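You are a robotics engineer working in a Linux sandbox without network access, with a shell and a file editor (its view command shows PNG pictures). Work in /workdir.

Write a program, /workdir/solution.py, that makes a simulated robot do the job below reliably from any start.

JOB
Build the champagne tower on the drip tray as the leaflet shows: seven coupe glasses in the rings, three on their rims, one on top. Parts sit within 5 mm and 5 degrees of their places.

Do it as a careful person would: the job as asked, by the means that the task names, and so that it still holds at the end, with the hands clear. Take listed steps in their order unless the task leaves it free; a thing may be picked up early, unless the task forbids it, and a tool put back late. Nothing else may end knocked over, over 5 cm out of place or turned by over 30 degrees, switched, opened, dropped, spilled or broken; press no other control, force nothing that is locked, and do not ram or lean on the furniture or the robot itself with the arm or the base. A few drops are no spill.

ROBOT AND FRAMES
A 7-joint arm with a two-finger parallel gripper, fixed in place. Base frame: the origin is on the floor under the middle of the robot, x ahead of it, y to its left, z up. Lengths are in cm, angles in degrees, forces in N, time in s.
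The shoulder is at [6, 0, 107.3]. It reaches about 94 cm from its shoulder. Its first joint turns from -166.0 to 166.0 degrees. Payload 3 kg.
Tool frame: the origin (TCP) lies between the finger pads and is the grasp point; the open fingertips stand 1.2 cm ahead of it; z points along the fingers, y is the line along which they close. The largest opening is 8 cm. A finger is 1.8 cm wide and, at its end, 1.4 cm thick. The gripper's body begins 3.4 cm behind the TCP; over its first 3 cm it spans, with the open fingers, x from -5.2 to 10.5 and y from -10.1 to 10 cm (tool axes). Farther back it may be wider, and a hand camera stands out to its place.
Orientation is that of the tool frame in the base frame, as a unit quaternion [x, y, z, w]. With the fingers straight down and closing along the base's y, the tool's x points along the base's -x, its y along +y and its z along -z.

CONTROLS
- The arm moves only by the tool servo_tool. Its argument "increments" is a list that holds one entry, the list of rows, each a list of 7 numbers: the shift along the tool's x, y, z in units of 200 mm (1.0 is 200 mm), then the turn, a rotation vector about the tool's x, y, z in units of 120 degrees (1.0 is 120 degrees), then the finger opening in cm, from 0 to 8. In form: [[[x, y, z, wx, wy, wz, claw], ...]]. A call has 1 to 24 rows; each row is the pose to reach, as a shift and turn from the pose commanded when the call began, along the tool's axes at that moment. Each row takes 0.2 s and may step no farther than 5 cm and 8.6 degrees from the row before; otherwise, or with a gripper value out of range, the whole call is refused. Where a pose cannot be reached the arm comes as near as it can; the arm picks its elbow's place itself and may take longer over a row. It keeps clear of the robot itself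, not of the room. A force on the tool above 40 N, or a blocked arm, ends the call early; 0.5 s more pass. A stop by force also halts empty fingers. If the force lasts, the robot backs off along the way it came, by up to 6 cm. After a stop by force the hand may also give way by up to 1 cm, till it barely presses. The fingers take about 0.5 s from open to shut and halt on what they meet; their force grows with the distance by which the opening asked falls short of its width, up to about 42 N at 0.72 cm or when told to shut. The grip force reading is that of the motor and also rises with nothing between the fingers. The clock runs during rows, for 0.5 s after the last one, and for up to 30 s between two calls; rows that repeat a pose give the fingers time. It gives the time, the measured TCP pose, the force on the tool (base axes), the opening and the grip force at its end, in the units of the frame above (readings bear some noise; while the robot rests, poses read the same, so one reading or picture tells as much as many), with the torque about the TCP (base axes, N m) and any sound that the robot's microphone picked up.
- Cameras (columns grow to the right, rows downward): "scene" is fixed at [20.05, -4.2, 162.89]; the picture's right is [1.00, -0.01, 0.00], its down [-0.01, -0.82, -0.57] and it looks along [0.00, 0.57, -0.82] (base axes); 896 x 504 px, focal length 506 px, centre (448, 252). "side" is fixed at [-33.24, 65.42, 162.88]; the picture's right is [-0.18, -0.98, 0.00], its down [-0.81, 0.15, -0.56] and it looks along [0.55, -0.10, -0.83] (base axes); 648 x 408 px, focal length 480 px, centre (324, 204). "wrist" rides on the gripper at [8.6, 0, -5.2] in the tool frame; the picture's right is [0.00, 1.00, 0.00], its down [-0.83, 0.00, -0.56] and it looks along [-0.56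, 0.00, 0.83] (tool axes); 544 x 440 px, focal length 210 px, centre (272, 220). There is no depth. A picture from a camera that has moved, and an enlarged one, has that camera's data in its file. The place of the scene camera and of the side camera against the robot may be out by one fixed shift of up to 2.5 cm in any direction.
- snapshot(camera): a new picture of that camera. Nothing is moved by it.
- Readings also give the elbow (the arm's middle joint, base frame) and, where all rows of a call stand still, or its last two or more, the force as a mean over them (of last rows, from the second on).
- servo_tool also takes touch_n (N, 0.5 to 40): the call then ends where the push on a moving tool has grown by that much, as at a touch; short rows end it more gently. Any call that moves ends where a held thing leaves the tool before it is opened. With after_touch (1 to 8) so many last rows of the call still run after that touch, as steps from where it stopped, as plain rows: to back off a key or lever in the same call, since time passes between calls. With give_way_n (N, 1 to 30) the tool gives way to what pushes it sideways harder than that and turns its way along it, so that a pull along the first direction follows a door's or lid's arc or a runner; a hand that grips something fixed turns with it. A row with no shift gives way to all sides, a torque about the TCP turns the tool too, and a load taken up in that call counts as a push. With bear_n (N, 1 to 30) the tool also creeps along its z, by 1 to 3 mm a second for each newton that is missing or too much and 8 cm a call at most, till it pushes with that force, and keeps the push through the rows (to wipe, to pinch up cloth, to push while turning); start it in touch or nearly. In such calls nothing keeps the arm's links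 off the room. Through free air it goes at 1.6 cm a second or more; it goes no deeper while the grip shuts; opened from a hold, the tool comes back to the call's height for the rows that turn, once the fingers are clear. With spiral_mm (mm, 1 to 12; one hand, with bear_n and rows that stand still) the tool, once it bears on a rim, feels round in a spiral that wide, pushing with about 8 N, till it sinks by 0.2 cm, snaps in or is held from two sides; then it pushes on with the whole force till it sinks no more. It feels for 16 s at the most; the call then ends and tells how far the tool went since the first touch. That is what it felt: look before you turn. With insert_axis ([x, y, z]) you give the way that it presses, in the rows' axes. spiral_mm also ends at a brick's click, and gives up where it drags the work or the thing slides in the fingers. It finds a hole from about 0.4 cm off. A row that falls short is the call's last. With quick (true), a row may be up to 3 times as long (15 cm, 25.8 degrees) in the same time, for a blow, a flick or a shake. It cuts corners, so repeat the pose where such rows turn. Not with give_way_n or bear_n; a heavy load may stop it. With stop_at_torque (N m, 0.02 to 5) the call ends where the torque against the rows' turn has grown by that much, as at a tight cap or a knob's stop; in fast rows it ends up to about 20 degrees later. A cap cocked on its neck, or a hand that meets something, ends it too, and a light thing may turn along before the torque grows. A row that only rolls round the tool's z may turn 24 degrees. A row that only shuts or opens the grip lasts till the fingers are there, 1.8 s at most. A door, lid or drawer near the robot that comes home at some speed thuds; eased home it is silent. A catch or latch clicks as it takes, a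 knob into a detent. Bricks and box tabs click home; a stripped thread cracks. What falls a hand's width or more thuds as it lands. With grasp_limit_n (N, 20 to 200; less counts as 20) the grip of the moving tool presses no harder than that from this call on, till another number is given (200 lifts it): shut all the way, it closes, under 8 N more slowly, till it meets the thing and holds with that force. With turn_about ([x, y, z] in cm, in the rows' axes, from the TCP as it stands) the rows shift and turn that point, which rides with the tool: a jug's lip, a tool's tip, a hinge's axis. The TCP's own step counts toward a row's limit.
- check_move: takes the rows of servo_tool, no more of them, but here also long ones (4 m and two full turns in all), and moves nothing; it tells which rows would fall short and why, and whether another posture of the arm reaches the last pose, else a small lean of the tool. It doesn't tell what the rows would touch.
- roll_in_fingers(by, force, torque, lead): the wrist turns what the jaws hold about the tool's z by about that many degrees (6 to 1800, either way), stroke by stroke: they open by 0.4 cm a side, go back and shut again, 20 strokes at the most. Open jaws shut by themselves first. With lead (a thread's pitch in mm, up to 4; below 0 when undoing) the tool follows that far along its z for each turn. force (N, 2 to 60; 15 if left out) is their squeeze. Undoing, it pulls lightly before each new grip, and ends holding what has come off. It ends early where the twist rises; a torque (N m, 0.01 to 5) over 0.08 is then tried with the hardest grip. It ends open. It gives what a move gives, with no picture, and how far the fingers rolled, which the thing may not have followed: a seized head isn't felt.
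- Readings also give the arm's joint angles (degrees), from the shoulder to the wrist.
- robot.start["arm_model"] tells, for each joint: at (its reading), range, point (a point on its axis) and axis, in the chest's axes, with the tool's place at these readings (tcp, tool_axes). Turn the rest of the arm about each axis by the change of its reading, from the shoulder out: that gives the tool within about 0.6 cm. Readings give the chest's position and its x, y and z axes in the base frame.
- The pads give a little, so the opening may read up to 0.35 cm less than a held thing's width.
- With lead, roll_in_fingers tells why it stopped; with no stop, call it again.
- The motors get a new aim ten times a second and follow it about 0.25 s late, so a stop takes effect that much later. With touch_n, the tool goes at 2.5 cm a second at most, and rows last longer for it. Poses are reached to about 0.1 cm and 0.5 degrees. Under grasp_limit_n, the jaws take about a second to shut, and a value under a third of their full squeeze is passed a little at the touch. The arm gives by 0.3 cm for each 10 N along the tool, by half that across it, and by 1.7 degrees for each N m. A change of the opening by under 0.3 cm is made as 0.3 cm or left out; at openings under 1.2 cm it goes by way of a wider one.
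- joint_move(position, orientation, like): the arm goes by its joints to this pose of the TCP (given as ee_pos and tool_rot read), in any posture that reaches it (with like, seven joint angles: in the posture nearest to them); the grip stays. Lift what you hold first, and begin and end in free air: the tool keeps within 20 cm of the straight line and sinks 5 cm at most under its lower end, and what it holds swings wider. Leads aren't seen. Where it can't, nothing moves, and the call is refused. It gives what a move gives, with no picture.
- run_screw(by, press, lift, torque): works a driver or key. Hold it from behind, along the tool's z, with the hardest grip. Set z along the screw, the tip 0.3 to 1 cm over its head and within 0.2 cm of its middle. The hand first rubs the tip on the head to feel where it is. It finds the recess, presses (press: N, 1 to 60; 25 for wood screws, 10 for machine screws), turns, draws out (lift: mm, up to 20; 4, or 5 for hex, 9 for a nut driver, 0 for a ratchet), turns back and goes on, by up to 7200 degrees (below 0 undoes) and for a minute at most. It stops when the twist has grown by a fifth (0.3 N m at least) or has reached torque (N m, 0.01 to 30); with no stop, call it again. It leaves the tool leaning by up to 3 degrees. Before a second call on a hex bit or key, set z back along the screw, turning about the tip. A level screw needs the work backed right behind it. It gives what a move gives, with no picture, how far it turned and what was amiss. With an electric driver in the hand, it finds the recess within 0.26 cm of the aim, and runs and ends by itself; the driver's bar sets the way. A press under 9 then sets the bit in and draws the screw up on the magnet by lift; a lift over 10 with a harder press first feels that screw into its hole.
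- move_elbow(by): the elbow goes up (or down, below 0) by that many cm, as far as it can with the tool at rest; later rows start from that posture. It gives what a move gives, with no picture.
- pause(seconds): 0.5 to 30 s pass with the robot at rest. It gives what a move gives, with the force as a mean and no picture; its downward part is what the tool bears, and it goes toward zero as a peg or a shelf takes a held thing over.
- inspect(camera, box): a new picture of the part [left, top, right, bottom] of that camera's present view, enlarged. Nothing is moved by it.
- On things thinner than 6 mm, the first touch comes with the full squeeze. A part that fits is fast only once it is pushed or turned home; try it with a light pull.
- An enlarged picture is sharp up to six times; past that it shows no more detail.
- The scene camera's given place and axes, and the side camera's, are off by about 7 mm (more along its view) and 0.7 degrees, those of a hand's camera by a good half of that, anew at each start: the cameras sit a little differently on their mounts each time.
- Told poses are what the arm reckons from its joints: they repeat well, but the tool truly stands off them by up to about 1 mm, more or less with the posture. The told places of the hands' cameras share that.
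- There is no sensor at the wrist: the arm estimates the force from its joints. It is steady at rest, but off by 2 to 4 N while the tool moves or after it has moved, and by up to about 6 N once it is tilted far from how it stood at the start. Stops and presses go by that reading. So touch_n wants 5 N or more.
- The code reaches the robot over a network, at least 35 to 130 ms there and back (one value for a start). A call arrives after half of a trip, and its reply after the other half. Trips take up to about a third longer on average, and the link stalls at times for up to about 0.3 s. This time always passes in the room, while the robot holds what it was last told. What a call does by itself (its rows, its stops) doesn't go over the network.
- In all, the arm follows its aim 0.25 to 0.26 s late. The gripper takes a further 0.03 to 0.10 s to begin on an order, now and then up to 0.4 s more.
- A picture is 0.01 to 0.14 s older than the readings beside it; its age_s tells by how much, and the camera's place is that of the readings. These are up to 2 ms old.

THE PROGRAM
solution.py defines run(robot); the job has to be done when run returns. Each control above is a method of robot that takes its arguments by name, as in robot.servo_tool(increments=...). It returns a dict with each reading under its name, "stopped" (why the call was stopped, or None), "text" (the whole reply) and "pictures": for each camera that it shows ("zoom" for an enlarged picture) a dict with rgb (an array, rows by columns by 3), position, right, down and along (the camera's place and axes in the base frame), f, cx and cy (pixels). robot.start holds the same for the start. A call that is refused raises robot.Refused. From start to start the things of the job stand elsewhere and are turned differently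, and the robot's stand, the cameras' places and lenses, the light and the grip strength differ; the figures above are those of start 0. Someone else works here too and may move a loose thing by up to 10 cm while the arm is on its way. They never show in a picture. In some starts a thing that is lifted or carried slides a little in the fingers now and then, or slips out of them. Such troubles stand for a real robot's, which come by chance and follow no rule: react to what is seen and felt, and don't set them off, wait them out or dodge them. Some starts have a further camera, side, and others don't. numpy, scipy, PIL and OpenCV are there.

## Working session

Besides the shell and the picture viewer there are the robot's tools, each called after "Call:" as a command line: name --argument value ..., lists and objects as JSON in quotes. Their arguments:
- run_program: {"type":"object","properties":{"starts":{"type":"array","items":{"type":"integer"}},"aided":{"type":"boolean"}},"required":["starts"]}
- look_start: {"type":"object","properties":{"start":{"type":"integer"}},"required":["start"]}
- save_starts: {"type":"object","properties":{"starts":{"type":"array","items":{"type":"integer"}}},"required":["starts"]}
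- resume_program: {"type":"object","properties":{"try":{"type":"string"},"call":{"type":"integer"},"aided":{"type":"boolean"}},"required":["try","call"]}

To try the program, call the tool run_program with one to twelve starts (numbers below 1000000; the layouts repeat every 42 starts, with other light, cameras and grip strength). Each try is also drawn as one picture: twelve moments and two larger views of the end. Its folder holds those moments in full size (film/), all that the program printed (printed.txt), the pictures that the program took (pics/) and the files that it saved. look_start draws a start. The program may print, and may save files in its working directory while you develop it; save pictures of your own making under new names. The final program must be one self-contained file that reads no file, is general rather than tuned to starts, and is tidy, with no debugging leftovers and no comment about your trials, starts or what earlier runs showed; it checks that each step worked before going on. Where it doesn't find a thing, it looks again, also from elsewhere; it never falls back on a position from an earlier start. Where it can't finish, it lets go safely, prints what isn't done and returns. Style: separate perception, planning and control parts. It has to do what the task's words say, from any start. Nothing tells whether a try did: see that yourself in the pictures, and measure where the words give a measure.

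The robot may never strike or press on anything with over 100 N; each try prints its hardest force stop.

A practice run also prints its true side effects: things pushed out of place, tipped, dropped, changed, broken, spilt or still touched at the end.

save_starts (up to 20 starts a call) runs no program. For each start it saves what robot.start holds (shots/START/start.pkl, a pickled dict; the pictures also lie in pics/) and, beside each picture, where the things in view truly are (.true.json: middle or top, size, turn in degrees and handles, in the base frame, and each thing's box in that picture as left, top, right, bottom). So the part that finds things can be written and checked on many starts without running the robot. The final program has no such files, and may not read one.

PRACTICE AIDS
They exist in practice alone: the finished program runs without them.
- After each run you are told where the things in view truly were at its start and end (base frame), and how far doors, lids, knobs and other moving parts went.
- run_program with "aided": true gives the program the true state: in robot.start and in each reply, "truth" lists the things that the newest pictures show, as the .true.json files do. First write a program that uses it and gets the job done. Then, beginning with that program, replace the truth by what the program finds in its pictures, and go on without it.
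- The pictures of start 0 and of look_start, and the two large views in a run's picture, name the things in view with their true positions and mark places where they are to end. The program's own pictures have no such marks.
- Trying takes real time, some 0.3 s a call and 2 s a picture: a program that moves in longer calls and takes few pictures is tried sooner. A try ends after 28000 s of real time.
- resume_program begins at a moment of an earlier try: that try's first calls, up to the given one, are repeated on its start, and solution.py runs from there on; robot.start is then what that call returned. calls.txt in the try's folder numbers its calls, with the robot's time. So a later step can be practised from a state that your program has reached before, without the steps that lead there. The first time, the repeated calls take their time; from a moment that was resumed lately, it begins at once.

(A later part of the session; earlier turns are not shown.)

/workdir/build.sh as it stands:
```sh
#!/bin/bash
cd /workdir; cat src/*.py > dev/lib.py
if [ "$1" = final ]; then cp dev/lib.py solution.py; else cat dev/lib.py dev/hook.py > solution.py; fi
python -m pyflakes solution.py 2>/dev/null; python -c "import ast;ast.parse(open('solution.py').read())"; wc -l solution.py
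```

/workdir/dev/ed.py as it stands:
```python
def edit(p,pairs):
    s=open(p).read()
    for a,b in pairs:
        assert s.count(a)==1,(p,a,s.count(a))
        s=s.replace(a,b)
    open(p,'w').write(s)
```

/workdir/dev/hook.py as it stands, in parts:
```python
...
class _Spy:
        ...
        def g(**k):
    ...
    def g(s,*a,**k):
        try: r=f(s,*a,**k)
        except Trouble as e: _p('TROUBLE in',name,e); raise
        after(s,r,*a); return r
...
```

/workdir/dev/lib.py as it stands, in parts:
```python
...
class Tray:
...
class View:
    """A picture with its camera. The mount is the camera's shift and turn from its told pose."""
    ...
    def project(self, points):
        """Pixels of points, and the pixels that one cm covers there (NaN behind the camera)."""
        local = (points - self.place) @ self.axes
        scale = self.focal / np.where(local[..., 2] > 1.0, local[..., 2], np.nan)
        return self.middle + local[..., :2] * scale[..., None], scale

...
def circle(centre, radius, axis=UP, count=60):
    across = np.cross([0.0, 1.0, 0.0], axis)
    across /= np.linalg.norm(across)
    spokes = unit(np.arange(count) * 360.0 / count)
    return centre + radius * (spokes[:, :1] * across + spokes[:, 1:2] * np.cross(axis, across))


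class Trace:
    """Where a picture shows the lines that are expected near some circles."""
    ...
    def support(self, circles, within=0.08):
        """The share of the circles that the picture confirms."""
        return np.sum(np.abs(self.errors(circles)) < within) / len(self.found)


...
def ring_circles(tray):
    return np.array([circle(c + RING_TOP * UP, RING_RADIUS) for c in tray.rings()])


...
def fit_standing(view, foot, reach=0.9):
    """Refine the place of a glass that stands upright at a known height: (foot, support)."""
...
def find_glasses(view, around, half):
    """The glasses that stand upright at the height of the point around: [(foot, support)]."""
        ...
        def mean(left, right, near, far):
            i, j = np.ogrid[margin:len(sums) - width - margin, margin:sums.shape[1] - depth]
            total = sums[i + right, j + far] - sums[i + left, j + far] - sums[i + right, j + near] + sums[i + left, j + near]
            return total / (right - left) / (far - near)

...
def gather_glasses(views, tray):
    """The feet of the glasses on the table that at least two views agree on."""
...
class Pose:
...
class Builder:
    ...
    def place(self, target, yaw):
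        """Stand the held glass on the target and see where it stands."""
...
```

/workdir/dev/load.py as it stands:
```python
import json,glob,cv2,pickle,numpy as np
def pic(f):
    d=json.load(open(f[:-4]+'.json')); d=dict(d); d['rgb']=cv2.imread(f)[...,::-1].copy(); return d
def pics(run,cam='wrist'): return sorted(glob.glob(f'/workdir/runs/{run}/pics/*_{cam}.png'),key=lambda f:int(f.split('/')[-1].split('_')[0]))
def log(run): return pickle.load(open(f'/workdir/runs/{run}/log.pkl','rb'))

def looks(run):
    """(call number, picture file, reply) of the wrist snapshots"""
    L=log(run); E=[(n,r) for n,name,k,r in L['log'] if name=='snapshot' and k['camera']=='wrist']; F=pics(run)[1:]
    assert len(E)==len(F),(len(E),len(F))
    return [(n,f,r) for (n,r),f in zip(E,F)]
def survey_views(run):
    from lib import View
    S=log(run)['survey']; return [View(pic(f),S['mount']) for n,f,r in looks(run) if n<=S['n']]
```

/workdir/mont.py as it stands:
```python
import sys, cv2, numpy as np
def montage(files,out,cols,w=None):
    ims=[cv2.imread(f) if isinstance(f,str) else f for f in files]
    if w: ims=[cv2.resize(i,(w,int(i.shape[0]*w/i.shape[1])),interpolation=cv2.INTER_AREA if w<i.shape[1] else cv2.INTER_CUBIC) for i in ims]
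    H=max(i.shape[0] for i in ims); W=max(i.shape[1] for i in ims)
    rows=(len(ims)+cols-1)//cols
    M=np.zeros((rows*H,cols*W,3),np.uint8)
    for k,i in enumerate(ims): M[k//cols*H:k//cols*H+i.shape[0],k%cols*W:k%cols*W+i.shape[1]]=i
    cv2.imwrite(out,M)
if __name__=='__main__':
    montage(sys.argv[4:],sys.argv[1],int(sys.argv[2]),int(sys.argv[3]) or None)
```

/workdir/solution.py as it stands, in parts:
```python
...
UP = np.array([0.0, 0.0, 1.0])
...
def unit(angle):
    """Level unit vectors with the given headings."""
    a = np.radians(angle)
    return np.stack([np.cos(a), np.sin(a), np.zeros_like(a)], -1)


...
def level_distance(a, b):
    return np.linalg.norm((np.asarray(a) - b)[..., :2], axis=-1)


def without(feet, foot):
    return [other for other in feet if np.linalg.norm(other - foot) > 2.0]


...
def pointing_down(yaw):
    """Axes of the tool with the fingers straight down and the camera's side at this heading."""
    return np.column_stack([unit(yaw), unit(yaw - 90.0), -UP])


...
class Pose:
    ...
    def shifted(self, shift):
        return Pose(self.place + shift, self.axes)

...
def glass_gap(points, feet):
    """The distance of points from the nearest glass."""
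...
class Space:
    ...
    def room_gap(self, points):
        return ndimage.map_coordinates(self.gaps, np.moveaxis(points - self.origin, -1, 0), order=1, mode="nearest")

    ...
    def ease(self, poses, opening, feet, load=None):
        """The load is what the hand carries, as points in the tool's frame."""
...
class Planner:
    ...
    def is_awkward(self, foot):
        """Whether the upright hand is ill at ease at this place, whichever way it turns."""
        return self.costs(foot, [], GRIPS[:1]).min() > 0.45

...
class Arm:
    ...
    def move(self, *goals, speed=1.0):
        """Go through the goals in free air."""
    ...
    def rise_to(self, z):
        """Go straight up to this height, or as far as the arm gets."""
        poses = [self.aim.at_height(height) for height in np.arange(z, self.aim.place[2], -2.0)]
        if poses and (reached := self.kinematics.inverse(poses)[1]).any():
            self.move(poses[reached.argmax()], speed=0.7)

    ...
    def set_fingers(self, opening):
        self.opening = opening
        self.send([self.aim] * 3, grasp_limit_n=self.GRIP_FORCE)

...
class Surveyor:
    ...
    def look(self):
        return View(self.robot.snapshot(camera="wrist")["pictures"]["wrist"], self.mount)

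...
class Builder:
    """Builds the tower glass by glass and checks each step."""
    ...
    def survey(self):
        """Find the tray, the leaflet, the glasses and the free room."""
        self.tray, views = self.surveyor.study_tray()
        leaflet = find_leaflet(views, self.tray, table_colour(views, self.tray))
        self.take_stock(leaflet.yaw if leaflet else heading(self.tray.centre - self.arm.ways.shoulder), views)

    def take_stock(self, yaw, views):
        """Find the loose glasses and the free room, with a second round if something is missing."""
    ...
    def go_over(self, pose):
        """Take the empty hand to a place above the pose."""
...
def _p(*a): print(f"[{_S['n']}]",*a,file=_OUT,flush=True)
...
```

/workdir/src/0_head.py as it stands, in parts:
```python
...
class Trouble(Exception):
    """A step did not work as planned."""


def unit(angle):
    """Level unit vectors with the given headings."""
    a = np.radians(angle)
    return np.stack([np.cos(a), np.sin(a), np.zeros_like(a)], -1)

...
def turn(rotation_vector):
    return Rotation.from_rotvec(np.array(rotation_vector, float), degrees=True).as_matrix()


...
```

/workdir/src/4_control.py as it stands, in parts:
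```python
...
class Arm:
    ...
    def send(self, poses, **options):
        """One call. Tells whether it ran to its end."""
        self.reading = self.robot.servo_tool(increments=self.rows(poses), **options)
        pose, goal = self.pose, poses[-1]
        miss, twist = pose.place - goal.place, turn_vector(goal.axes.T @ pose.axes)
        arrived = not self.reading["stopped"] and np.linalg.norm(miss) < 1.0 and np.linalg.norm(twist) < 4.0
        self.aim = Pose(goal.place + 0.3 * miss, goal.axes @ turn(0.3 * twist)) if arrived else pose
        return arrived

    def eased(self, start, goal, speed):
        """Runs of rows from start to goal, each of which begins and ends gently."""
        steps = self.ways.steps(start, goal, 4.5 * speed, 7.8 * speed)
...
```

```bash
cd /workdir && python - <<'E'
import sys; sys.path.insert(0,'dev')
from load import *
import glob
np.set_printoptions(precision=2,suppress=True,linewidth=200)
for st,ns in ((24,(137,426)),(15,(200,))):
    run=glob.glob(f'runs/014*start{st}')[0].split('/')[-1]
    L=log(run)['log']
    for n0 in ns:
        for n,name,k,r in L:
            if n0-2<=n<=n0+4:
                print(n,name,r.get('clock'),r.get('ee_pos'),r.get('grip_width'),r.get('grasp_force'),r.get('stopped'))
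                if n==n0: print(r['text'][:900]); print([t for t in r.get('truth',[]) if 'glass' in t['name']][:1])
        print()
E
```

```text
135 servo_tool 195.7 [12.1, 69.7, 82.06] 8.0 0.1 None
136 servo_tool 197.0 [12.13, 69.7, 82.05] 7.16 23.9 None
137 servo_tool 198.4 [12.15, 69.71, 89.07] 6.01 0.0 stopped in row 5: the held thing left the tool; the commanded pose is now the measured one
clock: 198.4
ee_pos: [12.15, 69.71, 89.07]
tool_rot: [-0.574, 0.819, -0.002, 0.003]
wrist_force: [1.2, 0.6, -1.3]
ft_torque: [0.05, 0.06, -0.01]
grip_width: 6.01
grasp_force: 0.0
joint angles: [72.7, 39.0, 15.0, 90.1, -12.4, 52.5, 22.0]
elbow: [11.7, 25.49, 126.8]
joints allow a turn about the tool's z of: [130.0, -250.0]
chest position: [-0.01, 0.02, 107.31]
chest axes: [[1.0, 0.0, 0.0], [0.0, 1.0, 0.0], [0.0, 0.0, 1.0]]
stopped in row 5: the held thing left the tool; the commanded pose is now the measured one
[{'name': 'coupe glass', 'centre': [-13.8, 60.7, 78.4], 'size': [7.3, 7.3, 8.8], 'yaw': -89.0, 'tilt': 0, 'foot_top_z': [74.0, 82.8]}]
138 servo_tool 200.1 [12.14, 69.7, 84.62] 6.01 0.0 None
139 servo_tool 201.5 [12.14, 69.7, 84.62] 8.0 0.1 None
140 servo_tool 203.2 [12.1, 69.68, 89.13] 8.0 0.1 None
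141 servo_tool 205.8 [12.15, 69.71, 112.02] 8.0 0.1 None

424 servo_tool 594.1 [50.28, 41.52, 82.08] 8.0 0.1 None
425 servo_tool 595.5 [50.23, 41.55, 82.08] 7.25 23.8 None
426 servo_tool 596.9 [50.22, 41.49, 91.2] 6.01 0.0 stopped in row 5: the held thing left the tool; the commanded pose is now the measured one
clock: 596.9
ee_pos: [50.22, 41.49, 91.2]
tool_rot: [-0.609, 0.793, 0.001, 0.002]
wrist_force: [2.5, 0.8, -0.5]
ft_torque: [-0.1, 0.5, -0.11]
grip_width: 6.01
grasp_force: 0.0
joint angles: [42.5, 21.3, 0.7, 114.7, -0.4, 43.8, -31.7]
elbow: [20.09, 13.01, 133.69]
joints allow a turn about the tool's z of: [180.0, -210.0]
chest position: [-0.02, 0.01, 107.31]
chest axes: [[1.0, 0.0, 0.0001], [0.0, 1.0, 0.0001], [-0.0001, -0.0001, 1.0]]
stopped in row 5: the held thing left the tool; the commanded pose is now the measured one
[{'name': 'coupe glass', 'centre': [23.9, 59.6, 78.9], 'size': [7.3, 7.3, 8.8], 'yaw': -124.0, 'tilt': 0, 'foot_top_z': [74.5, 83.3]}]
427 servo_tool 598.5 [50.24, 41.55, 86.98] 6.01 0.1 None
428 servo_tool 599.9 [50.23, 41.54, 86.98] 8.0 0.0 None
429 servo_tool 601.6 [50.25, 41.49, 91.46] 8.0 0.0 None
430 servo_tool 604.2 [50.25, 41.55, 112.05] 8.0 0.0 None

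198 servo_tool 310.4 [39.11, 46.12, 82.32] 2.41 0.0 None
199 servo_tool 312.2 [39.11, 46.11, 82.32] 0.42 26.8 None
200 servo_tool 313.8 [39.11, 46.11, 90.9] 0.0 21.8 stopped in row 5: the held thing left the tool; the commanded pose is now the measured one
clock: 313.8
ee_pos: [39.11, 46.11, 90.9]
tool_rot: [0.735, -0.675, 0.043, -0.044]
wrist_force: [0.9, 0.7, 0.1]
ft_torque: [0.03, 0.06, 0.16]
grip_width: 0.0
grasp_force: 21.8
joint angles: [44.3, 15.2, 10.8, 126.3, -14.6, 35.2, -28.6]
elbow: [16.4, 12.31, 135.72]
joints allow a turn about the tool's z of: [190.0, -210.0]
chest position: [0.01, 0.02, 107.29]
chest axes: [[1.0, 0.0, -0.0001], [0.0, 1.0, 0.0], [0.0001, 0.0, 1.0]]
stopped in row 5: the held thing left the tool; the commanded pose is now the measured one
[{'name': 'coupe glass', 'centre': [53.9, 47.7, 78.4], 'size': [7.3, 7.3, 8.8], 'yaw': -114.0, 'tilt': 0, 'foot_top_z': [74.0, 82.8]}]
201 servo_tool 315.2 [39.09, 46.09, 87.02] 0.0 20.6 None
202 servo_tool 316.6 [39.13, 46.05, 87.03] 2.41 0.0 None
203 servo_tool 318.4 [39.08, 46.06, 91.48] 2.41 0.1 None
204 servo_tool 320.9 [39.02, 46.03, 112.09] 7.95 0.1 None
```

```bash
cd /workdir && python - <<'E'
import sys; sys.path.insert(0,'dev')
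from load import *
import glob
np.set_printoptions(precision=2,suppress=True,linewidth=200)
for st,ns in ((24,(137,426)),(15,(200,))):
    run=glob.glob(f'runs/014*start{st}')[0].split('/')[-1]
    L=log(run)['log']
    for n0 in ns:
        p=np.array([r for n,_,_,r in L if n==n0][0]['ee_pos'])
        rows=[k for n,_,k,r in L if n==n0][0]['increments'][0]
        print('rows z',np.array(rows)[:8,2]*20)
        last=None
        for n,name,k,r in L:
            if n0-8<=n<=n0+60 and r.get('truth'):
                G=[t for t in r['truth'] if 'glass' in t['name'] and np.linalg.norm(np.array(t['centre'])[:2]-p[:2])<8]
                s=[(g['centre'],g['tilt']) for g in G]
                if s!=last and s: print(n,name,s); last=s
        print()
E
grep -n "" runs/014_start27/dev.txt | sed -n 25,50p
```

```text
rows z [ -0.85  -2.55  -4.68  -6.81  -8.94 -10.64 -11.5  -11.49]
129 servo_tool [([12.1, 69.7, 78.4], 0)]
137 servo_tool [([12.3, 69.6, 78.4], 0)]

rows z [ -0.9   -2.69  -4.93  -7.18  -9.42 -11.66 -13.91 -16.15]
418 servo_tool [([50.3, 41.5, 78.4], 0)]
425 servo_tool [([50.2, 41.6, 78.4], 0)]
426 servo_tool [([50.2, 41.5, 78.5], 1)]
427 servo_tool [([50.1, 41.5, 78.4], 0)]

rows z [ -0.85  -2.54  -4.66  -6.77  -8.89 -10.58 -11.43 -11.38]
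192 servo_tool [([42.5, 46.3, 78.4], 0)]
199 servo_tool [([42.5, 46.4, 78.4], 0)]
200 servo_tool [([37.1, 45.2, 79.2], 22)]
201 servo_tool [([38.9, 46.0, 78.4], 0)]

25:[126]   placed off [ 0.09 -0.04  0.  ] 0.0 target err [-0.14  0.1   0.02] tilt 0
26:[126] PLAN 3 slot Grip(side=0, lean=0) [ 25.8  -37.7   74.02] r43 -> [ 54.3  -36.29  74.52] psi [177. 177.] ease [1. 1.]
27:[131]   see [ 0.02 -0.08  0.  ] tilt 0.0 err [0.02 0.02 0.02] tilt 0
28:[134]   grip 7.24 17.2 [-46.6, 11.6, -13.9, 150.8, 9.8, 18.2, -4.6]
29:[136]   held d [ 0.1   0.06 -0.06] tilt 0.4 sup 0.67 err [ 0.04  0.04 -0.05] tilt 0 w 7.24
30:[139]   held d [-0.03  0.01  0.01] tilt 0.3 sup 0.77 err [ 0.02  0.02 -0.05] tilt 0 w 7.24
31:[142]   touch True -0.04 [-0.8, -1.2, 1.0]
32:[145]   placed off [ 0.01 -0.03  0.  ] 0.0 target err [0.1  0.11 0.02] tilt 0
33:[145] PLAN 4 slot Grip(side=0, lean=0) [ 36.78 -42.65  74.02] r53 -> [ 59.69 -30.93  74.52] psi [224. 225.] ease [1. 1.]
34:[150] TROUBLE in approach a glass is not where it was
35:[162] TOWER [0, 1, 2, 3] astray [] tray [np.True_, np.True_, np.True_]
36:[162]    sup 0:97/100/97 1:95/100/92 2:78/97/93 3:85/100/98 4:13/0/13 5:22/0/15 6:22/18/0 7:12/20/0 8:17/0/0 9:15/22/0 10:15/8/0
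37:[162]    off [0.08 0.06 0.1  0.03]
38:[195] REFUSED joint_move it found no way there; nothing moved
39:[196] move_elbow [-33.0, -50.6, -7.9, 136.6, -19.9, 61.2, -156.0]
40:[203] joint_move [-73.1, -25.0, -3.2, 120.2, -10.6, 51.0, -163.7]
41:[216] tray [ 52.35 -28.95  74.02] 44.8 mount [ 0.48 -0.1   0.2  -0.42 -0.43 -0.3 ] leaflet [ 66.63 -38.83  74.02] 312.0 7 loose 4 built
42:[216] PLAN 4 slot Grip(side=0, lean=0) [ 46.74 -49.03  74.02] r64 -> [ 59.69 -30.93  74.52] psi [225. 225.] ease [0.99 1.  ]
43:[221]   see [-0.07 -0.01  0.  ] tilt 0.0 err [-0.02  0.06  0.02] tilt 0
44:[224]   grip 7.17 18.1 [-62.9, 36.4, 13.2, 106.9, -13.0, 38.2, -37.0]
45:[226]   held d [ 0.07 -0.01 -0.02] tilt 0.7 sup 0.95 err [ 0.07  0.05 -0.02] tilt 1 w 7.17
46:[229]   held d [0.01 0.02 0.04] tilt 0.7 sup 0.85 err [-0.03  0.02 -0.05] tilt 1 w 7.17
47:[232]   touch True -0.01 [-0.8, -1.8, 1.4]
48:[235]   placed off [-0.07 -0.04  0.  ] 0.0 target err [0.09 0.07 0.02] tilt 0
49:[235] PLAN 5 slot Grip(side=0, lean=0) [53.55 -2.15 74.02] r48 -> [ 57.74 -23.59  74.52] psi [273. 274.] ease [1. 1.]
50:[240]   see [-0.06 -0.15  0.  ] tilt 0.0 err [-0.01 -0.    0.02] tilt 0
```

```bash
cd /workdir && python - <<'E'
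import sys; sys.path.insert(0,'dev')
from load import *
import glob
np.set_printoptions(precision=2,suppress=True,linewidth=200)
run='014_start27'
L=log(run)['log']
last=None
for n,name,k,r in L:
    if 140<=n<=152:
        print(n,name,r.get('ee_pos'),[(g['centre'][:2]) for g in r.get('truth',[]) if 'glass' in g['name']])
F=[f for n,f,r in looks(run) if 146<=n<=150]; print(F)
sys.path.insert(0,'.')
from mont import montage
montage(F,'v/a.png',2)
print(log(run)['survey']['loose'])
E
```

```text
140 servo_tool [54.2, -36.35, 84.62] [[47.1, -34.4], [36.7, -42.7], [53.5, -2.3], [29.7, -25.6], [73.3, -22.2], [46.7, -49.1], [69.2, -6.9], [54.2, -36.3], [52.4, -28.9], [47.8, -65.6], [45.0, -27.0]]
141 servo_tool [54.26, -36.35, 83.19] [[47.1, -34.4], [36.7, -42.7], [53.5, -2.3], [29.7, -25.6], [73.3, -22.2], [46.7, -49.1], [69.2, -6.9], [54.2, -36.4], [52.4, -28.9], [47.8, -65.6], [45.0, -27.0]]
142 servo_tool [54.27, -36.39, 82.54] [[47.1, -34.4], [36.7, -42.7], [53.5, -2.3], [29.7, -25.6], [73.3, -22.2], [46.7, -49.1], [69.2, -6.9], [54.2, -36.4], [52.4, -28.9], [47.8, -65.6], [45.0, -27.0]]
143 servo_tool [54.27, -36.39, 82.53] [[47.1, -34.4], [36.7, -42.7], [53.5, -2.3], [29.7, -25.6], [73.3, -22.2], [46.7, -49.1], [69.2, -6.9], [54.2, -36.4], [52.4, -28.9], [47.8, -65.6], [45.0, -27.0]]
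144 servo_tool [54.28, -36.37, 86.98] [[47.1, -34.4], [36.7, -42.7], [53.5, -2.3], [29.7, -25.6], [73.3, -22.2], [46.7, -49.1], [69.2, -6.9], [54.2, -36.4], [52.4, -28.9], [47.8, -65.6], [45.0, -27.0]]
145 snapshot None [[47.1, -34.4], [36.7, -42.7], [53.5, -2.3], [29.7, -25.6], [73.3, -22.2], [46.7, -49.1], [69.2, -6.9], [54.2, -36.4], [52.4, -28.9], [47.8, -65.6], [45.0, -27.0]]
146 servo_tool [54.24, -36.26, 108.05] [[47.1, -34.4], [36.7, -42.7], [53.5, -2.3], [29.7, -25.6], [73.3, -22.2], [46.7, -49.1], [69.2, -6.9], [54.2, -36.4], [52.4, -28.9], [47.8, -65.6], [45.0, -27.0]]
147 servo_tool [36.76, -42.55, 108.06] [[47.1, -34.4], [36.7, -42.7], [53.5, -2.3], [29.7, -25.6], [73.3, -22.2], [46.7, -49.1], [69.2, -6.9], [54.2, -36.4], [52.4, -28.9], [47.8, -65.6], [45.0, -27.0]]
148 snapshot None [[47.1, -34.4], [36.7, -42.7], [53.5, -2.3], [29.7, -25.6], [73.3, -22.2], [46.7, -49.1], [69.2, -6.9], [54.2, -36.4], [52.4, -28.9], [47.8, -65.6], [45.0, -27.0]]
149 servo_tool [36.71, -42.65, 86.5] [[47.1, -34.4], [27.5, -41.5], [53.5, -2.3], [29.7, -25.6], [73.3, -22.2], [46.7, -49.1], [69.2, -6.9], [54.2, -36.4], [52.4, -28.9], [47.8, -65.6], [45.0, -27.0]]
150 snapshot None [[47.1, -34.4], [27.5, -41.5], [53.5, -2.3], [29.7, -25.6], [73.3, -22.2], [46.7, -49.1], [69.2, -6.9], [54.2, -36.4], [52.4, -28.9], [47.8, -65.6], [45.0, -27.0]]
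151 servo_tool [36.72, -42.65, 86.52] [[47.1, -34.4], [27.5, -41.5], [53.5, -2.3], [29.7, -25.6], [73.3, -22.2], [46.7, -49.1], [69.2, -6.9], [54.2, -36.4], [52.4, -28.9], [47.8, -65.6], [45.0, -27.0]]
152 servo_tool [36.76, -42.61, 91.07] [[47.1, -34.4], [27.5, -41.5], [53.5, -2.3], [29.7, -25.6], [73.3, -22.2], [46.7, -49.1], [69.2, -6.9], [54.2, -36.4], [52.4, -28.9], [47.8, -65.6], [45.0, -27.0]]
['/workdir/runs/014_start27/pics/176_wrist.png', '/workdir/runs/014_start27/pics/179_wrist.png']
[array([ 64.3 , -14.42,  74.02]), array([ 46.73, -49.05,  74.02]), array([69.35, -6.82, 74.02]), array([ 47.86, -65.6 ,  74.02]), array([ 29.69, -25.48,  74.02]), array([ 38.69, -15.24,  74.02]), array([ 36.78, -42.65,  74.02]), array([ 25.8 , -37.7 ,  74.02]), array([53.6 , -2.1 , 74.02]), array([ 73.38, -22.26,  74.02]), array([ 93.07, -19.25,  74.02])]
```

View /workdir/v/a.png

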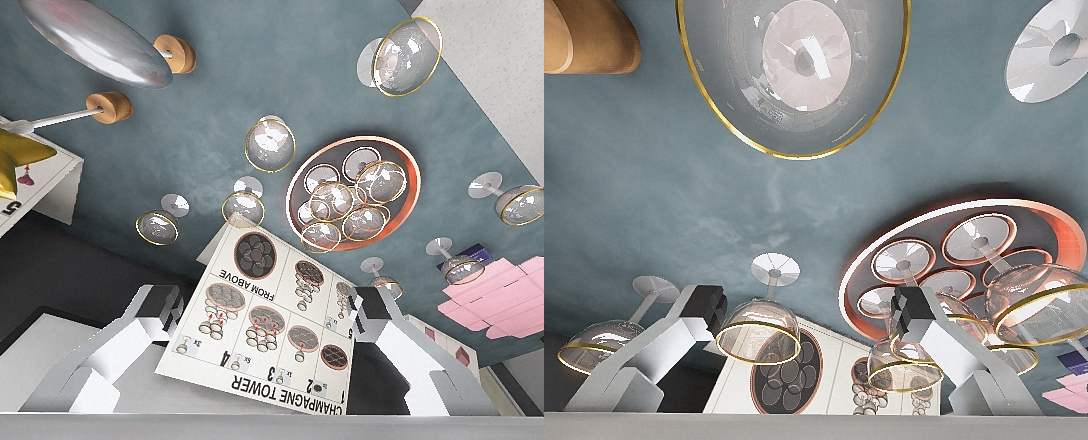

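```bash
cd /workdir && grep -n "" runs/014_start24/dev.txt | sed -n '/\[49[0-9]\]/,/\[52[0-9]\]/p' | cut -c1-200; python - <<'E'
import sys; sys.path.insert(0,'dev')
from load import *
from lib import *
import glob
np.set_printoptions(precision=2,suppress=True,linewidth=200)
run='014_start24'
S=log(run)['survey']; tray=Tray(*S['tray'])
F=[(n,f) for n,f,r in looks(run) if 498<=n<=506]; print(F)
for n,f in F:
    v=View(pic(f),S['mount']); c=ring_circles(tray); t=Trace(v,v.green,c,0.45,18); print(n,t.support(c,0.2),t.in_view.mean())
sys.path.insert(0,'.')
from mont import montage
montage([f for n,f in F],'v/a.png',2)
E
grep -h PLAN runs/014*/dev.txt | awk '{print $3,$5,$6}' | sort | uniq -c | sort -k2,2n | awk '$3!="Grip(side=0,"|| $4!="lean=0)"'
```

```text
112:[493] joint_move [55.5, -19.7, -0.1, 145.1, -15.9, 20.6, -157.4]
113:[494] tray [21.9  52.3  74.05] 15.0 mount [ 0.36  0.24 -0.4   0.27  0.64 -0.09] leaflet [33.75 66.52 74.05] 44.0 1 loose 10 built
114:[494] PLAN 10 slot Grip(side=0, lean=0) [50.1  41.56 74.05] r61 -> [21.9  52.3  92.15] psi [217. 272.] ease [0.84 1.  ]
115:[499]   see [ 0.02 -0.02  0.  ] tilt 0.0 err [0.02 0.04 0.05] tilt 0
116:[502]   grip 7.19 23.4 [37.3, 31.5, 5.9, 114.5, -5.4, 34.3, -33.1]
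117:[505]   held d [-0.03 -0.04 -0.02] tilt 0.2 sup 0.95 err [-0.06 -0.05 -0.03] tilt 0 w 7.19
118:[505] TROUBLE in place the tray is not where it was
119:[508]   held d [ 0.07  0.02 -0.08] tilt 0.4 sup 0.80 err [-0.02  0.01 -0.08] tilt 0 w 7.19
120:[511]   held d [-0.02 -0.07  0.12] tilt 0.0 sup 0.83 err [-0.07  0.    0.01] tilt 0 w 7.19
121:[514]   touch True 0.00 [1.4, 1.3, 2.9]
122:[517]   placed off [-0.05  0.03  0.  ] 0.0 target err [ 0.   -0.04  0.05] tilt 0
123:[530] TOWER [0, 1, 2, 3, 4, 5, 6, 7, 8, 9] astray [] tray [np.True_, np.True_, np.True_]
124:[530]    sup 0:42/40/20 1:62/47/47 2:65/77/42 3:67/58/75 4:50/63/77 5:77/58/33 6:70/48/57 7:67/82/82 8:90/63/78 9:85/85/77 10:13/13/10
125:[530]    off [0.02 0.09 0.06 0.05 0.08 0.01 0.11 0.06 0.05 0.06]
126:[536] joint_move [87.4, 33.1, 3.4, 76.5, -12.5, 36.5, -161.9]
127:[564] joint_move [63.5, -53.4, -0.3, 138.6, -9.2, 60.9, -164.2]
128:[571] joint_move [25.3, -39.0, -0.6, 130.7, -9.1, 54.4, -164.5]
129:[584] tray [21.9  52.3  74.05] 15.0 mount [ 0.36  0.24 -0.4   0.27  0.64 -0.09] leaflet [33.75 66.52 74.05] 44.0 1 loose 10 built
130:[584] PLAN 10 slot Grip(side=0, lean=0) [50.05 41.62 74.05] r61 -> [21.9  52.3  92.15] psi [212. 152.] ease [0.87 1.  ]
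131:[589]   see [ 0.02 -0.01  0.  ] tilt 0.0 err [-0.03  0.01  0.05] tilt 0
132:[592]   grip 7.22 23.8 [23.0, 33.6, 20.5, 113.7, -19.5, 36.3, -18.7]
133:[595]   held d [ 0.07 -0.1  -0.01] tilt 0.7 sup 0.75 err [-0.02  0.01  0.03] tilt 0 w 7.22
134:[598]   held d [ 0.01  0.05 -0.01] tilt 0.8 sup 0.77 err [-0.08 -0.01 -0.02] tilt 0 w 7.22
135:[601]   touch True -0.05 [2.7, 0.9, 1.3]
136:[604]   placed off [-0.1  -0.04  0.  ] 0.0 target err [0.   0.   0.05] tilt 0
137:[614] TOWER [0, 1, 2, 3, 4, 5, 6, 7, 8, 9, 10] astray [] tray [np.True_, np.True_, np.True_]
138:[614]    sup 0:20/25/13 1:58/57/32 2:43/77/45 3:48/58/72 4:43/48/77 5:75/20/38 6:70/27/23 7:52/72/65 8:75/42/62 9:63/55/63 10:88/80/92
139:[614]    off [0.02 0.09 0.06 0.05 0.08 0.01 0.11 0.06 0.05 0.06 0.11]
140:[615] real 621 s
[(499, '/workdir/runs/014_start24/pics/548_wrist.png'), (505, '/workdir/runs/014_start24/pics/555_wrist.png')]
499 0.30714285714285716 0.5142857142857142
505 0.3619047619047619 1.0
      1 0 Grip(side=0, lean=44)
      3 0 Grip(side=0, lean=12)
      3 0 Grip(side=0, lean=35)
      1 1 Grip(side=0, lean=-12)
      1 1 Grip(side=0, lean=12)
      2 1 Grip(side=0, lean=24)
      2 2 Grip(side=0, lean=24)
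      3 2 Grip(side=0, lean=35)
      1 3 Grip(side=0, lean=12)
      9 6 Grip(side=1, lean=0)
      1 10 Grip(side=0, lean=-12)
      1 10 Grip(side=0, lean=12)
```

View /workdir/v/a.png

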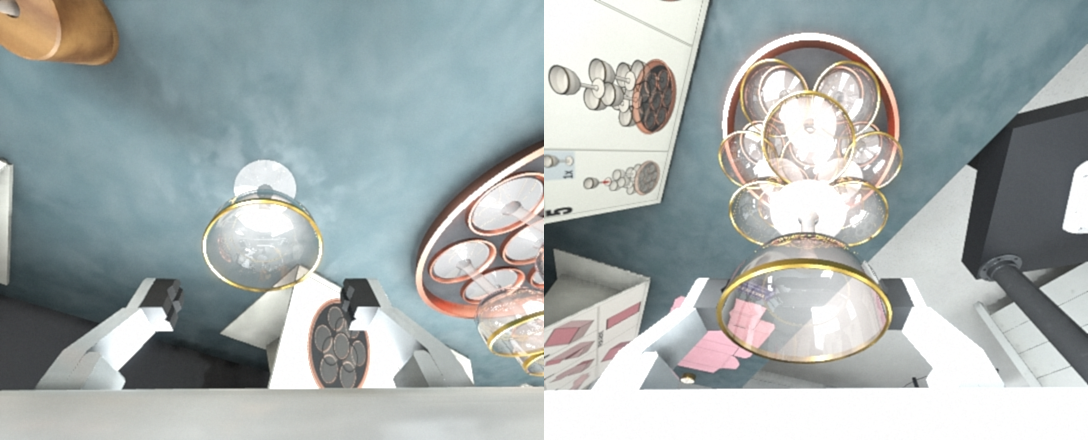

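```bash
cd /workdir && cat dev/ed.py && python - <<'E'
import sys; sys.path.insert(0,'dev')
from ed import edit
edit('src/0_head.py',[('''    """A step did not work as planned."""
''','''    """A step did not work as planned."""


class Slip(Trouble):
    def __init__(self):
        super().__init__("the glass has slipped out of the fingers")
''')])
edit('src/4_control.py',[('''        self.aim = Pose(goal.place + 0.3 * miss, goal.axes @ turn(0.3 * twist)) if arrived else pose
        return arrived
''','''        self.aim = Pose(goal.place + 0.3 * miss, goal.axes @ turn(0.3 * twist)) if arrived else pose
        if "left the tool" in (self.reading["stopped"] or ""):
            raise Slip
        return arrived
''')])
E
grep -h "left the tool" runs/*/dev.txt | cut -c1-150; python - <<'E'
import pickle,glob,collections,re
C=collections.Counter()
for f in glob.glob('/workdir/runs/01[234]*/log.pkl'):
    for n,name,k,r in pickle.load(open(f,'rb'))['log']:
        if r.get('stopped'): C[re.sub(r'[\d.]+','#',r['stopped'])[:200]]+=1
for k,v in C.items(): print(v,k)
E
```

```text
def edit(p,pairs):
    s=open(p).read()
    for a,b in pairs:
        assert s.count(a)==1,(p,a,s.count(a))
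        s=s.replace(a,b)
    open(p,'w').write(s)
[200] stop: stopped in row 5: the held thing left the tool; the commanded pose is now the measured one [39.11, 46.11, 90.9] [0.9, 0.7, 0.1] 0.0
[201] TROUBLE in place the arm stopped on its way (stopped in row 5: the held thing left the tool; the commanded pose is now the measured one)
[137] stop: stopped in row 5: the held thing left the tool; the commanded pose is now the measured one [12.15, 69.71, 89.07] [1.2, 0.6, -1.3] 6.01
[138] TROUBLE in place the arm stopped on its way (stopped in row 5: the held thing left the tool; the commanded pose is now the measured one)
[426] stop: stopped in row 5: the held thing left the tool; the commanded pose is now the measured one [50.22, 41.49, 91.2] [2.5, 0.8, -0.5] 6.01
[427] TROUBLE in place the arm stopped on its way (stopped in row 5: the held thing left the tool; the commanded pose is now the measured one)
202 stopped in row #: the force on the tool changed by as much as was asked; the commanded pose now lies on the row's line, as far along as the tool got
2 stopped in row #: the force on the tool passed its limit at # N (the readings are from after the stop); the commanded pose is now the measured one
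3 stopped in row #: the held thing left the tool; the commanded pose is now the measured one
```

```bash
cd /workdir && cat > dev/exp_tip.py <<'E'

# ======== experiment: lay a glass down on purpose ========
def _tip(b):
    """push the loneliest handy glass over with the closed fingers"""
    P=b.planner; best=None
    for f in b.loose:
        if P.is_awkward(f): continue
        for yaw in np.arange(0,360,15.):
            land=f+7*unit(yaw)
            others=without(b.feet,f)
            room=min(P.space.room_gap(np.array([land+8*UP,land+5*unit(yaw)+8*UP])).min(), glass_gap(land+4*UP,others), level_distance(land,b.tray.centre)-13)
            poses=[Pose(f+s*unit(yaw)+8.6*UP,pointing_down(yaw)) for s in (0,3,6)]
            e=P.space.ease(poses,0.,others).min()
            if e>0.3 and (best is None or room>best[0]): best=(room,f,yaw)
    _,f,yaw=best; _p('TIP',best)
    pose=Pose(f+8.9*UP,pointing_down(yaw))
    b.go_over(pose); b.arm.set_fingers(0.)
    b.arm.move(pose.shifted(4.5*UP),speed=0.7); b.arm.move(pose,speed=0.3)
    b.arm.move(pose.shifted(2.3*unit(yaw)),speed=0.3)
    b.arm.move(pose.shifted(7.5*unit(yaw)+0.3*UP),speed=0.3)
    b.arm.move(b.arm.aim.shifted(6*UP),speed=0.3); b.arm.opening=8.
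    b.surveyor.look()
    b.arm.rise_to(f[2]+38)
    b.surveyor.look()
    _p('AFTER',[(t['centre'],t['tilt']) for t in _S['truth'] if 'glass' in t['name'] and t['tilt']>5])
def _exp(s):
    s.survey(); _tip(s)
    s.take_stock(s.planner.leaflet.yaw,[])
    _p('AFTER',[(t['centre'],t['tilt'],t) for t in _S['truth'] if 'glass' in t['name'] and t['tilt']>5])
Builder.build=_exp
E
./build.sh && cat dev/exp_tip.py >> solution.py
```

```text
1413 solution.py
```

Call:
run_program --starts '[9,27]' --aided true

```text
start 9: the program ran to its end; ended at 196 s after 196 calls; force stops 0; side effects: none; picture: runs/015_start9/film.png
truly, at the start (base frame, cm): drip tray middle [21.9, 52.3, 74.9], turned -45.0 degrees; coupe glass middle [10.4, 85.9, 78.4], turned -40.0 degrees; coupe glass middle [33.7, 30.5, 78.4], turned -37.0 degrees; coupe glass middle [-0.7, 57.9, 78.4], turned -139.0 degrees; coupe glass middle [28.9, 20.3, 78.4], turned -144.0 degrees; coupe glass middle [16.4, 71.4, 78.4], turned -45.0 degrees; coupe glass middle [41.9, 46.7, 78.4], turned -41.0 degrees; coupe glass middle [10.4, 36.4, 78.4], turned 123.0 degrees; coupe glass middle [56.5, 42.7, 78.4], turned -36.0 degrees; coupe glass middle [7.0, 66.7, 78.4], turned -135.0 degrees; coupe glass middle [46.3, 35.4, 78.4], turned -36.0 degrees; coupe glass middle [1.1, 46.3, 78.4], turned -48.0 degrees; round balloon middle [46.6, 24.1, 85.2], turned -43.0 degrees; star balloon middle [59.5, 28.4, 88.6], turned -50.0 degrees; heart balloon middle [46.9, 9.6, 84.5], turned -57.0 degrees; tower leaflet middle [43.6, 70.0, 87.3], turned -44.0 degrees
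truly, at the end (base frame, cm): drip tray middle [21.9, 52.3, 74.9], turned -45.0 degrees; coupe glass middle [10.4, 85.9, 78.4], turned -40.0 degrees; coupe glass middle [33.7, 30.5, 78.4], turned -37.0 degrees; coupe glass middle [-1.1, 57.7, 78.4], turned -132.0 degrees; coupe glass middle [28.9, 20.3, 78.4], turned -144.0 degrees; coupe glass middle [16.4, 71.4, 78.4], turned -45.0 degrees; coupe glass middle [41.9, 46.7, 78.4], turned -41.0 degrees; coupe glass middle [10.4, 36.4, 78.4], turned 123.0 degrees; coupe glass middle [56.5, 42.7, 78.4], turned -36.0 degrees; coupe glass middle [7.0, 66.7, 78.4], turned -135.0 degrees; coupe glass middle [46.3, 35.4, 78.4], turned -36.0 degrees; coupe glass middle [1.1, 46.3, 78.4], turned -48.0 degrees; round balloon middle [46.6, 24.1, 85.2], turned -43.0 degrees; star balloon middle [59.5, 28.4, 88.6], turned -50.0 degrees; tower leaflet middle [43.6, 70.0, 87.3], turned -44.0 degrees; heart balloon middle [46.9, 9.6, 84.5], turned -57.0 degrees
truly, parts that move: pink favor box inner wall turns from 90 (shut) to 0 (open) degrees: -0 at the start, -0 to -0 on the way, -0 at the end; pink favor box wall top turns from 90 (shut) to 0 (open) degrees: -0 at the start, -0 to -0 on the way, -0 at the end; pink favor box right front ear turns from 90 (shut) to 0 (open) degrees: -0 at the start, -0 to -0 on the way, -0 at the end; pink favor box front wall turns from 90 (shut) to 0 (open) degrees: -0 at the start, -0 to -0 on the way, -0 at the end; pink favor box left front ear turns from 90 (shut) to 0 (open) degrees: -0 at the start, -0 to -0 on the way, -0 at the end
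The tower stands.

start 27: the program ran to its end; ended at 160 s after 143 calls; force stops 0; side effects: none; picture: runs/015_start27/film.png
truly, at the start (base frame, cm): drip tray middle [52.3, -29.0, 74.9], turned -135.0 degrees; coupe glass middle [64.2, -14.5, 78.4], turned -137.0 degrees; coupe glass middle [36.7, -42.7, 78.4], turned -126.0 degrees; coupe glass middle [53.5, -2.3, 78.4], turned -140.0 degrees; coupe glass middle [29.7, -25.6, 78.4], turned -143.0 degrees; coupe glass middle [73.3, -22.2, 78.4], turned -152.0 degrees; coupe glass middle [46.7, -49.1, 78.4], turned -132.0 degrees; coupe glass middle [69.2, -6.9, 78.4], turned -137.0 degrees; coupe glass middle [25.8, -37.8, 78.4], turned -126.0 degrees; coupe glass middle [93.0, -19.3, 78.4], turned 28.0 degrees; coupe glass middle [47.8, -65.6, 78.4], turned -90.0 degrees; coupe glass middle [38.7, -15.4, 78.4], turned -1.0 degrees; truffle pack middle [75.0, 0.0, 74.9], turned -49.0 degrees
truly, at the end (base frame, cm): drip tray middle [52.3, -29.0, 74.9], turned -135.0 degrees; coupe glass middle [64.2, -14.5, 78.4], turned -137.0 degrees; coupe glass middle [36.7, -42.7, 78.4], turned -126.0 degrees; coupe glass middle [53.5, -2.3, 78.4], turned -140.0 degrees; coupe glass middle [29.7, -25.6, 78.4], turned -143.0 degrees; coupe glass middle [73.3, -22.2, 78.4], turned -152.0 degrees; coupe glass middle [46.7, -49.1, 78.4], turned -132.0 degrees; coupe glass middle [69.8, -6.7, 78.4], turned -138.0 degrees; coupe glass middle [25.8, -37.8, 78.4], turned -126.0 degrees; coupe glass middle [93.0, -19.3, 78.4], turned 28.0 degrees; coupe glass middle [47.8, -65.6, 78.4], turned -90.0 degrees; coupe glass middle [38.7, -15.4, 78.4], turned -1.0 degrees; round balloon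 middle [24.1, -53.6, 85.2], turned -133.0 degrees; star balloon middle [28.4, -66.6, 88.6], turned -140.0 degrees; tower leaflet middle [73.1, -46.0, 87.3], turned -138.0 degrees; heart balloon middle [9.6, -54.0, 84.5], turned -147.0 degrees
truly, parts that move: pink favor box inner wall turns from 90 (shut) to 0 (open) degrees: -0 at the start, -0 to -0 on the way, -0 at the end; pink favor box right front ear turns from 90 (shut) to 0 (open) degrees: -0 at the start, -0 to -0 on the way, -0 at the end; pink favor box wall top turns from 90 (shut) to 0 (open) degrees: -0 at the start, -0 to -0 on the way, -0 at the end; pink favor box front wall turns from 90 (shut) to 0 (open) degrees: -0 at the start, -0 to -0 on the way, -0 at the end; pink favor box left front ear turns from 90 (shut) to 0 (open) degrees: -0 at the start, -0 to -0 on the way, -0 at the end
The tower stands.
```

```bash
cd /workdir && cut -c1-220 runs/015_start9/dev.txt; cut -c1-220 runs/015_start27/dev.txt; python - <<'E'
import sys; sys.path.insert(0,'dev')
from load import *
np.set_printoptions(precision=2,suppress=True,linewidth=200)
L=log('015_start27'); n0=L['survey']['n']
for n,name,k,r in L['log']:
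    if n0<n<=n0+16:
        print(n,name,r.get('ee_pos'),r.get('wrist_force'),[(g['centre'],g['tilt']) for g in r.get('truth',[]) if 'glass' in g['name'] and np.hypot(g['centre'][0]-69.2,g['centre'][1]+6.9)<7])
E
```

```text
[20] joint_move [88.2, 28.8, 3.1, 83.4, -13.4, 33.8, -161.0]
[48] joint_move [63.3, -53.7, -0.5, 139.0, -9.6, 60.6, -164.1]
[55] joint_move [25.9, -39.1, -0.6, 130.8, -9.2, 54.5, -164.3]
[68] tray [21.87 52.32 73.98] 15.1 mount [ 0.21  0.37 -0.07  0.04  0.15 -0.01] leaflet [37.17 63.13 73.98] 46.0 11 loose 0 built
[68] TIP (np.float64(7.5), array([-0.74, 57.86, 73.98]), np.float64(180.0))
[80] AFTER []
[89] TOWER [] astray [] tray [np.True_, np.True_, np.True_]
[89]    sup 0:12/17/20 1:13/23/0 2:0/23/0 3:0/0/23 4:0/0/25 5:17/0/12 6:23/0/0 7:0/22/12 8:0/0/15 9:12/20/0 10:0/8/10
[89]    off []
[122] joint_move [64.1, -53.6, -1.2, 138.9, -10.1, 60.9, -163.8]
[129] joint_move [26.0, -39.0, -0.6, 130.7, -9.4, 54.4, -164.6]
[148] joint_move [88.2, 28.8, 3.2, 83.4, -13.3, 33.9, -160.7]
[176] joint_move [62.5, -55.6, -0.4, 145.8, -9.2, 55.7, -164.2]
[183] joint_move [25.1, -40.3, -0.2, 137.6, -9.2, 48.4, -164.1]
[196] tray [21.87 52.32 73.98] 15.1 mount [ 0.21  0.37 -0.07  0.04  0.15 -0.01] leaflet [37.17 63.13 73.98] 46.0 10 loose 0 built
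[196] AFTER []
[196] real 127 s
[47] REFUSED joint_move it found no way there; nothing moved
[48] move_elbow [-31.9, -50.5, -8.9, 136.4, -20.2, 61.5, -155.8]
[55] joint_move [-72.9, -21.7, -3.2, 117.3, -11.0, 50.2, -163.2]
[68] tray [ 52.34 -28.94  74.01] 44.8 mount [ 0.49 -0.1   0.2  -0.39 -0.46 -0.29] leaflet [ 66.77 -39.28  74.01] 313.0 11 loose 0 built
[68] TIP (np.float64(7.5), array([69.32, -6.81, 74.01]), np.float64(0.0))
[79] AFTER []
[89] TOWER [] astray [] tray [np.True_, np.True_, np.True_]
[89]    sup 0:0/0/10 1:0/20/0 2:0/17/0 3:0/0/0 4:0/0/10 5:25/0/0 6:17/0/0 7:0/12/13 8:22/0/0 9:27/32/0 10:13/0/12
[89]    off []
[122] REFUSED joint_move it found no way there; nothing moved
[123] move_elbow [-31.7, -50.6, -8.8, 136.3, -20.9, 61.7, -155.1]
[130] joint_move [-73.1, -21.7, -3.2, 117.4, -10.4, 50.0, -163.8]
[143] tray [ 52.34 -28.94  74.01] 44.8 mount [ 0.49 -0.1   0.2  -0.39 -0.46 -0.29] leaflet [ 66.62 -38.82  74.01] 312.0 11 loose 0 built
[143] AFTER []
[143] real 99 s
69 servo_tool [43.59, -41.42, 108.06] [-1.4, 0.9, 2.0] [([69.2, -6.9, 78.4], 0)]
70 servo_tool [69.31, -6.68, 108.13] [-0.2, -2.4, -1.7] [([69.2, -6.9, 78.4], 0)]
71 servo_tool [69.31, -6.71, 108.15] [-0.7, -1.5, -0.7] [([69.2, -6.9, 78.4], 0)]
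72 servo_tool [69.34, -6.74, 87.49] [-0.7, -2.3, 1.3] [([69.2, -6.9, 78.4], 0)]
73 servo_tool [69.36, -6.8, 83.0] [-0.9, -1.0, 0.1] [([69.2, -6.9, 78.4], 0)]
74 servo_tool [71.65, -6.78, 82.96] [-1.6, -1.0, -0.6] [([69.6, -6.7, 78.4], 0)]
75 servo_tool [76.86, -6.79, 83.28] [-1.4, -1.1, -1.3] [([71.9, -6.9, 79.2], 24)]
76 servo_tool [76.78, -6.79, 89.23] [2.0, -0.1, -1.4] [([69.8, -6.7, 78.4], 0)]
77 snapshot None None [([69.8, -6.7, 78.4], 0)]
78 servo_tool [76.75, -6.8, 112.03] [0.0, -1.4, -0.4] [([69.8, -6.7, 78.4], 0)]
79 snapshot None None [([69.8, -6.7, 78.4], 0)]
80 servo_tool [65.5, -20.14, 111.98] [1.2, -1.4, 0.1] [([69.8, -6.7, 78.4], 0)]
81 servo_tool [52.29, -28.88, 111.99] [0.0, -0.8, -0.5] [([69.8, -6.7, 78.4], 0)]
82 snapshot None None [([69.8, -6.7, 78.4], 0)]
83 inspect None None [([69.8, -6.7, 78.4], 0)]
84 servo_tool [52.29, -28.95, 112.01] [-1.1, -1.6, -2.0] [([69.8, -6.7, 78.4], 0)]
```

```bash
cd /workdir && python - <<'E'
import sys; sys.path.insert(0,'dev')
from load import *
from lib import *
np.set_printoptions(precision=2,suppress=True,linewidth=250)
run='015_start9'; L=log(run); S=L['survey']; tray=Tray(*S['tray'])
T=np.array([[10.4,85.9],[33.7,30.5],[-1.1,57.7],[28.9,20.3],[16.4,71.4],[41.9,46.7],[10.4,36.4],[56.5,42.7],[7,66.7],[46.3,35.4],[1.1,46.3]])
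V=[(n,f,View(pic(f),S['mount'])) for n,f,r in looks(run) if n>89]
cnt=np.zeros(len(T),int)
for n,f,v in V:
    G=find_glasses(v,tray.centre,60.)
    row=['  .']*len(T); extra=[]
    for g,s in G:
        d=np.linalg.norm(T-g[:2],axis=1); i=d.argmin()
        if d[i]<1.5: row[i]='%3d'%(100*s); cnt[i]+=1
        else: extra.append(g[:2].round(1))
    print(n,f.split('/')[-1][:3],v.place.round(),' '.join(row),extra)
print(cnt)
print(np.array(gather_glasses([v for n,f,v in V],tray)))
E
```

```text
92 108 [ 17.  69. 121.]  78   .  65   .  81  66   .  73  60  61  83 []
95 111 [  7.  84. 121.]  93   .  90   .  65   .   .   .  63   .   . []
98 115 [-17.  87. 121.]  90   .   .   .  55   .   .   .   .   .   . []
101 118 [-13.  65. 121.]  76   .  80   .  76   .   .   .  75   .  75 []
104 121 [-22.  60. 141.]  61   .  60   .   .   .   .   .   .   .   . []
107 125 [-13.  79. 141.]   .   .   .   .  51   .   .   .  58   .   . []
110 128 [ 12.  81. 141.]   .   .   .   .   .   .   .   .   .   .   . []
113 131 [ 31.  61. 141.]  60   .   .   .   .  51   .   .   .   .   . []
116 135 [  7.  54. 141.]  55   .   .   .   .   .   .   .   .  56   . []
119 138 [ -1.  37. 141.]   .   .   .   .   .   .   .  53   .   .   . []
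123 142 [ 27.  33. 141.]   .   .   .   .   .   .   .   .   .   .   . []
126 146 [ 57.  41. 141.]   .   .   .  60   .   .   .   .   .   .   . []
130 150 [ 50.  18. 141.]   .   .   .   .   .   .   .   .   .   .   . []
133 153 [ 42.  12. 141.]   .   .   .   .   .   .   .  56   .   .   . []
136 157 [ 39.  21. 121.]   .   .   .   .   .  80   .  90   .  90   . []
139 160 [ 55.  37. 121.]   .  61   .   .   .   .   .  75   .   .   . []
142 163 [ 39.  47. 121.]   .  51   .  63  61  93   .  91  73  65   . []
145 167 [ 18.  69. 121.]  66   .  60   .  73  61   .  60  51  56  81 []
149 171 [  7.  84. 121.]  95   .  80   .  73   .   .   .  68   .   . []
152 174 [-17.  87. 121.]  88   .   .   .  53   .   .   .   .   .   . []
155 178 [-13.  65. 121.]  76   .  81   .  81   .   .   .  81   .  73 []
158 181 [-22.  60. 137.]  65   .   .   .  53   .   .   .   .   .   . []
161 184 [-13.  81. 137.]  51   .   .   .   .   .   .   .   .   .   . []
164 187 [ 12.  83. 137.]   .   .   .   .   .   .   .   .   .   .  51 []
167 191 [ 31.  61. 137.]   .   .   .  60   .  55  61   .   .   .   . []
170 194 [  7.  54. 137.]   .   .   .   .   .   .   .   .   .   .   . []
173 197 [ -1.  37. 137.]  51  53   .   .   .   .   .   .   .   .   . []
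177 201 [ 27.  34. 137.]   .   .   .   .  51   .   .  55   .  65   . []
180 205 [ 57.  41. 137.]   .   .   .  73  56   .   .  65   .   .   . []
184 209 [ 50.  18. 137.]   .   .   .   .   .  61   .   .  55   .   . []
187 212 [ 42.  12. 137.]   .  53   .   .   .   .   .  80   .   .   . []
190 215 [ 39.  21. 121.]   .  58   .  56   .  95   .  86   .  93   . []
193 219 [ 55.  37. 121.]   .  73   .   .   .  65   .  68   .   .   . []
196 222 [ 39.  47. 121.]   .  51   .  71  68  88   .  86  70  68   . []
[14  7  7  6 14 10  1 13 10  8  5]
[[10.51 85.9  73.98]
 [41.86 46.75 73.98]
 [46.2  35.38 73.98]
 [56.46 42.74 73.98]
 [16.38 71.42 73.98]
 [-1.03 57.72 73.98]
 [ 7.02 66.67 73.98]
 [ 1.16 46.28 73.98]
 [33.62 30.49 73.98]
 [28.92 20.24 73.98]]
```

```bash
cd /workdir && python - <<'E'
import sys; sys.path.insert(0,'dev'); sys.path.insert(0,'.')
from load import *
from lib import *
from mont import montage
run='015_start9'; L=log(run); S=L['survey']; tray=Tray(*S['tray'])
ims=[]
for n,f,r in looks(run):
    if n in (92,116,119,123,142,167):
        v=View(pic(f),S['mount']); im=cv2.imread(f); p,s=v.project(np.array([10.4,36.4,82.7]))
        print(n,p,s,fit_standing(v,np.array([10.4,36.4,74.]))[1])
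        if np.isfinite(p).all(): cv2.circle(im,tuple(int(x) for x in p),int(s*6),(0,0,255),1)
        ims.append(im)
montage(ims,'v/a.png',3)
E
```

```text
92 [292.29499787 404.79400896] 5.53369109899739 0.25
116 [293.5802133  282.28667498] 3.607021877543397 0.3
119 [313.81366942 226.83691745] 3.5959969005023766 0.31666666666666665
123 [219.47231809 254.51156329] 3.600392848180177 0.25
142 [200.24557009 377.21299855] 5.52716683980219 0.4
167 [252.58952507 344.97464645] 3.887386793340233 0.6
```

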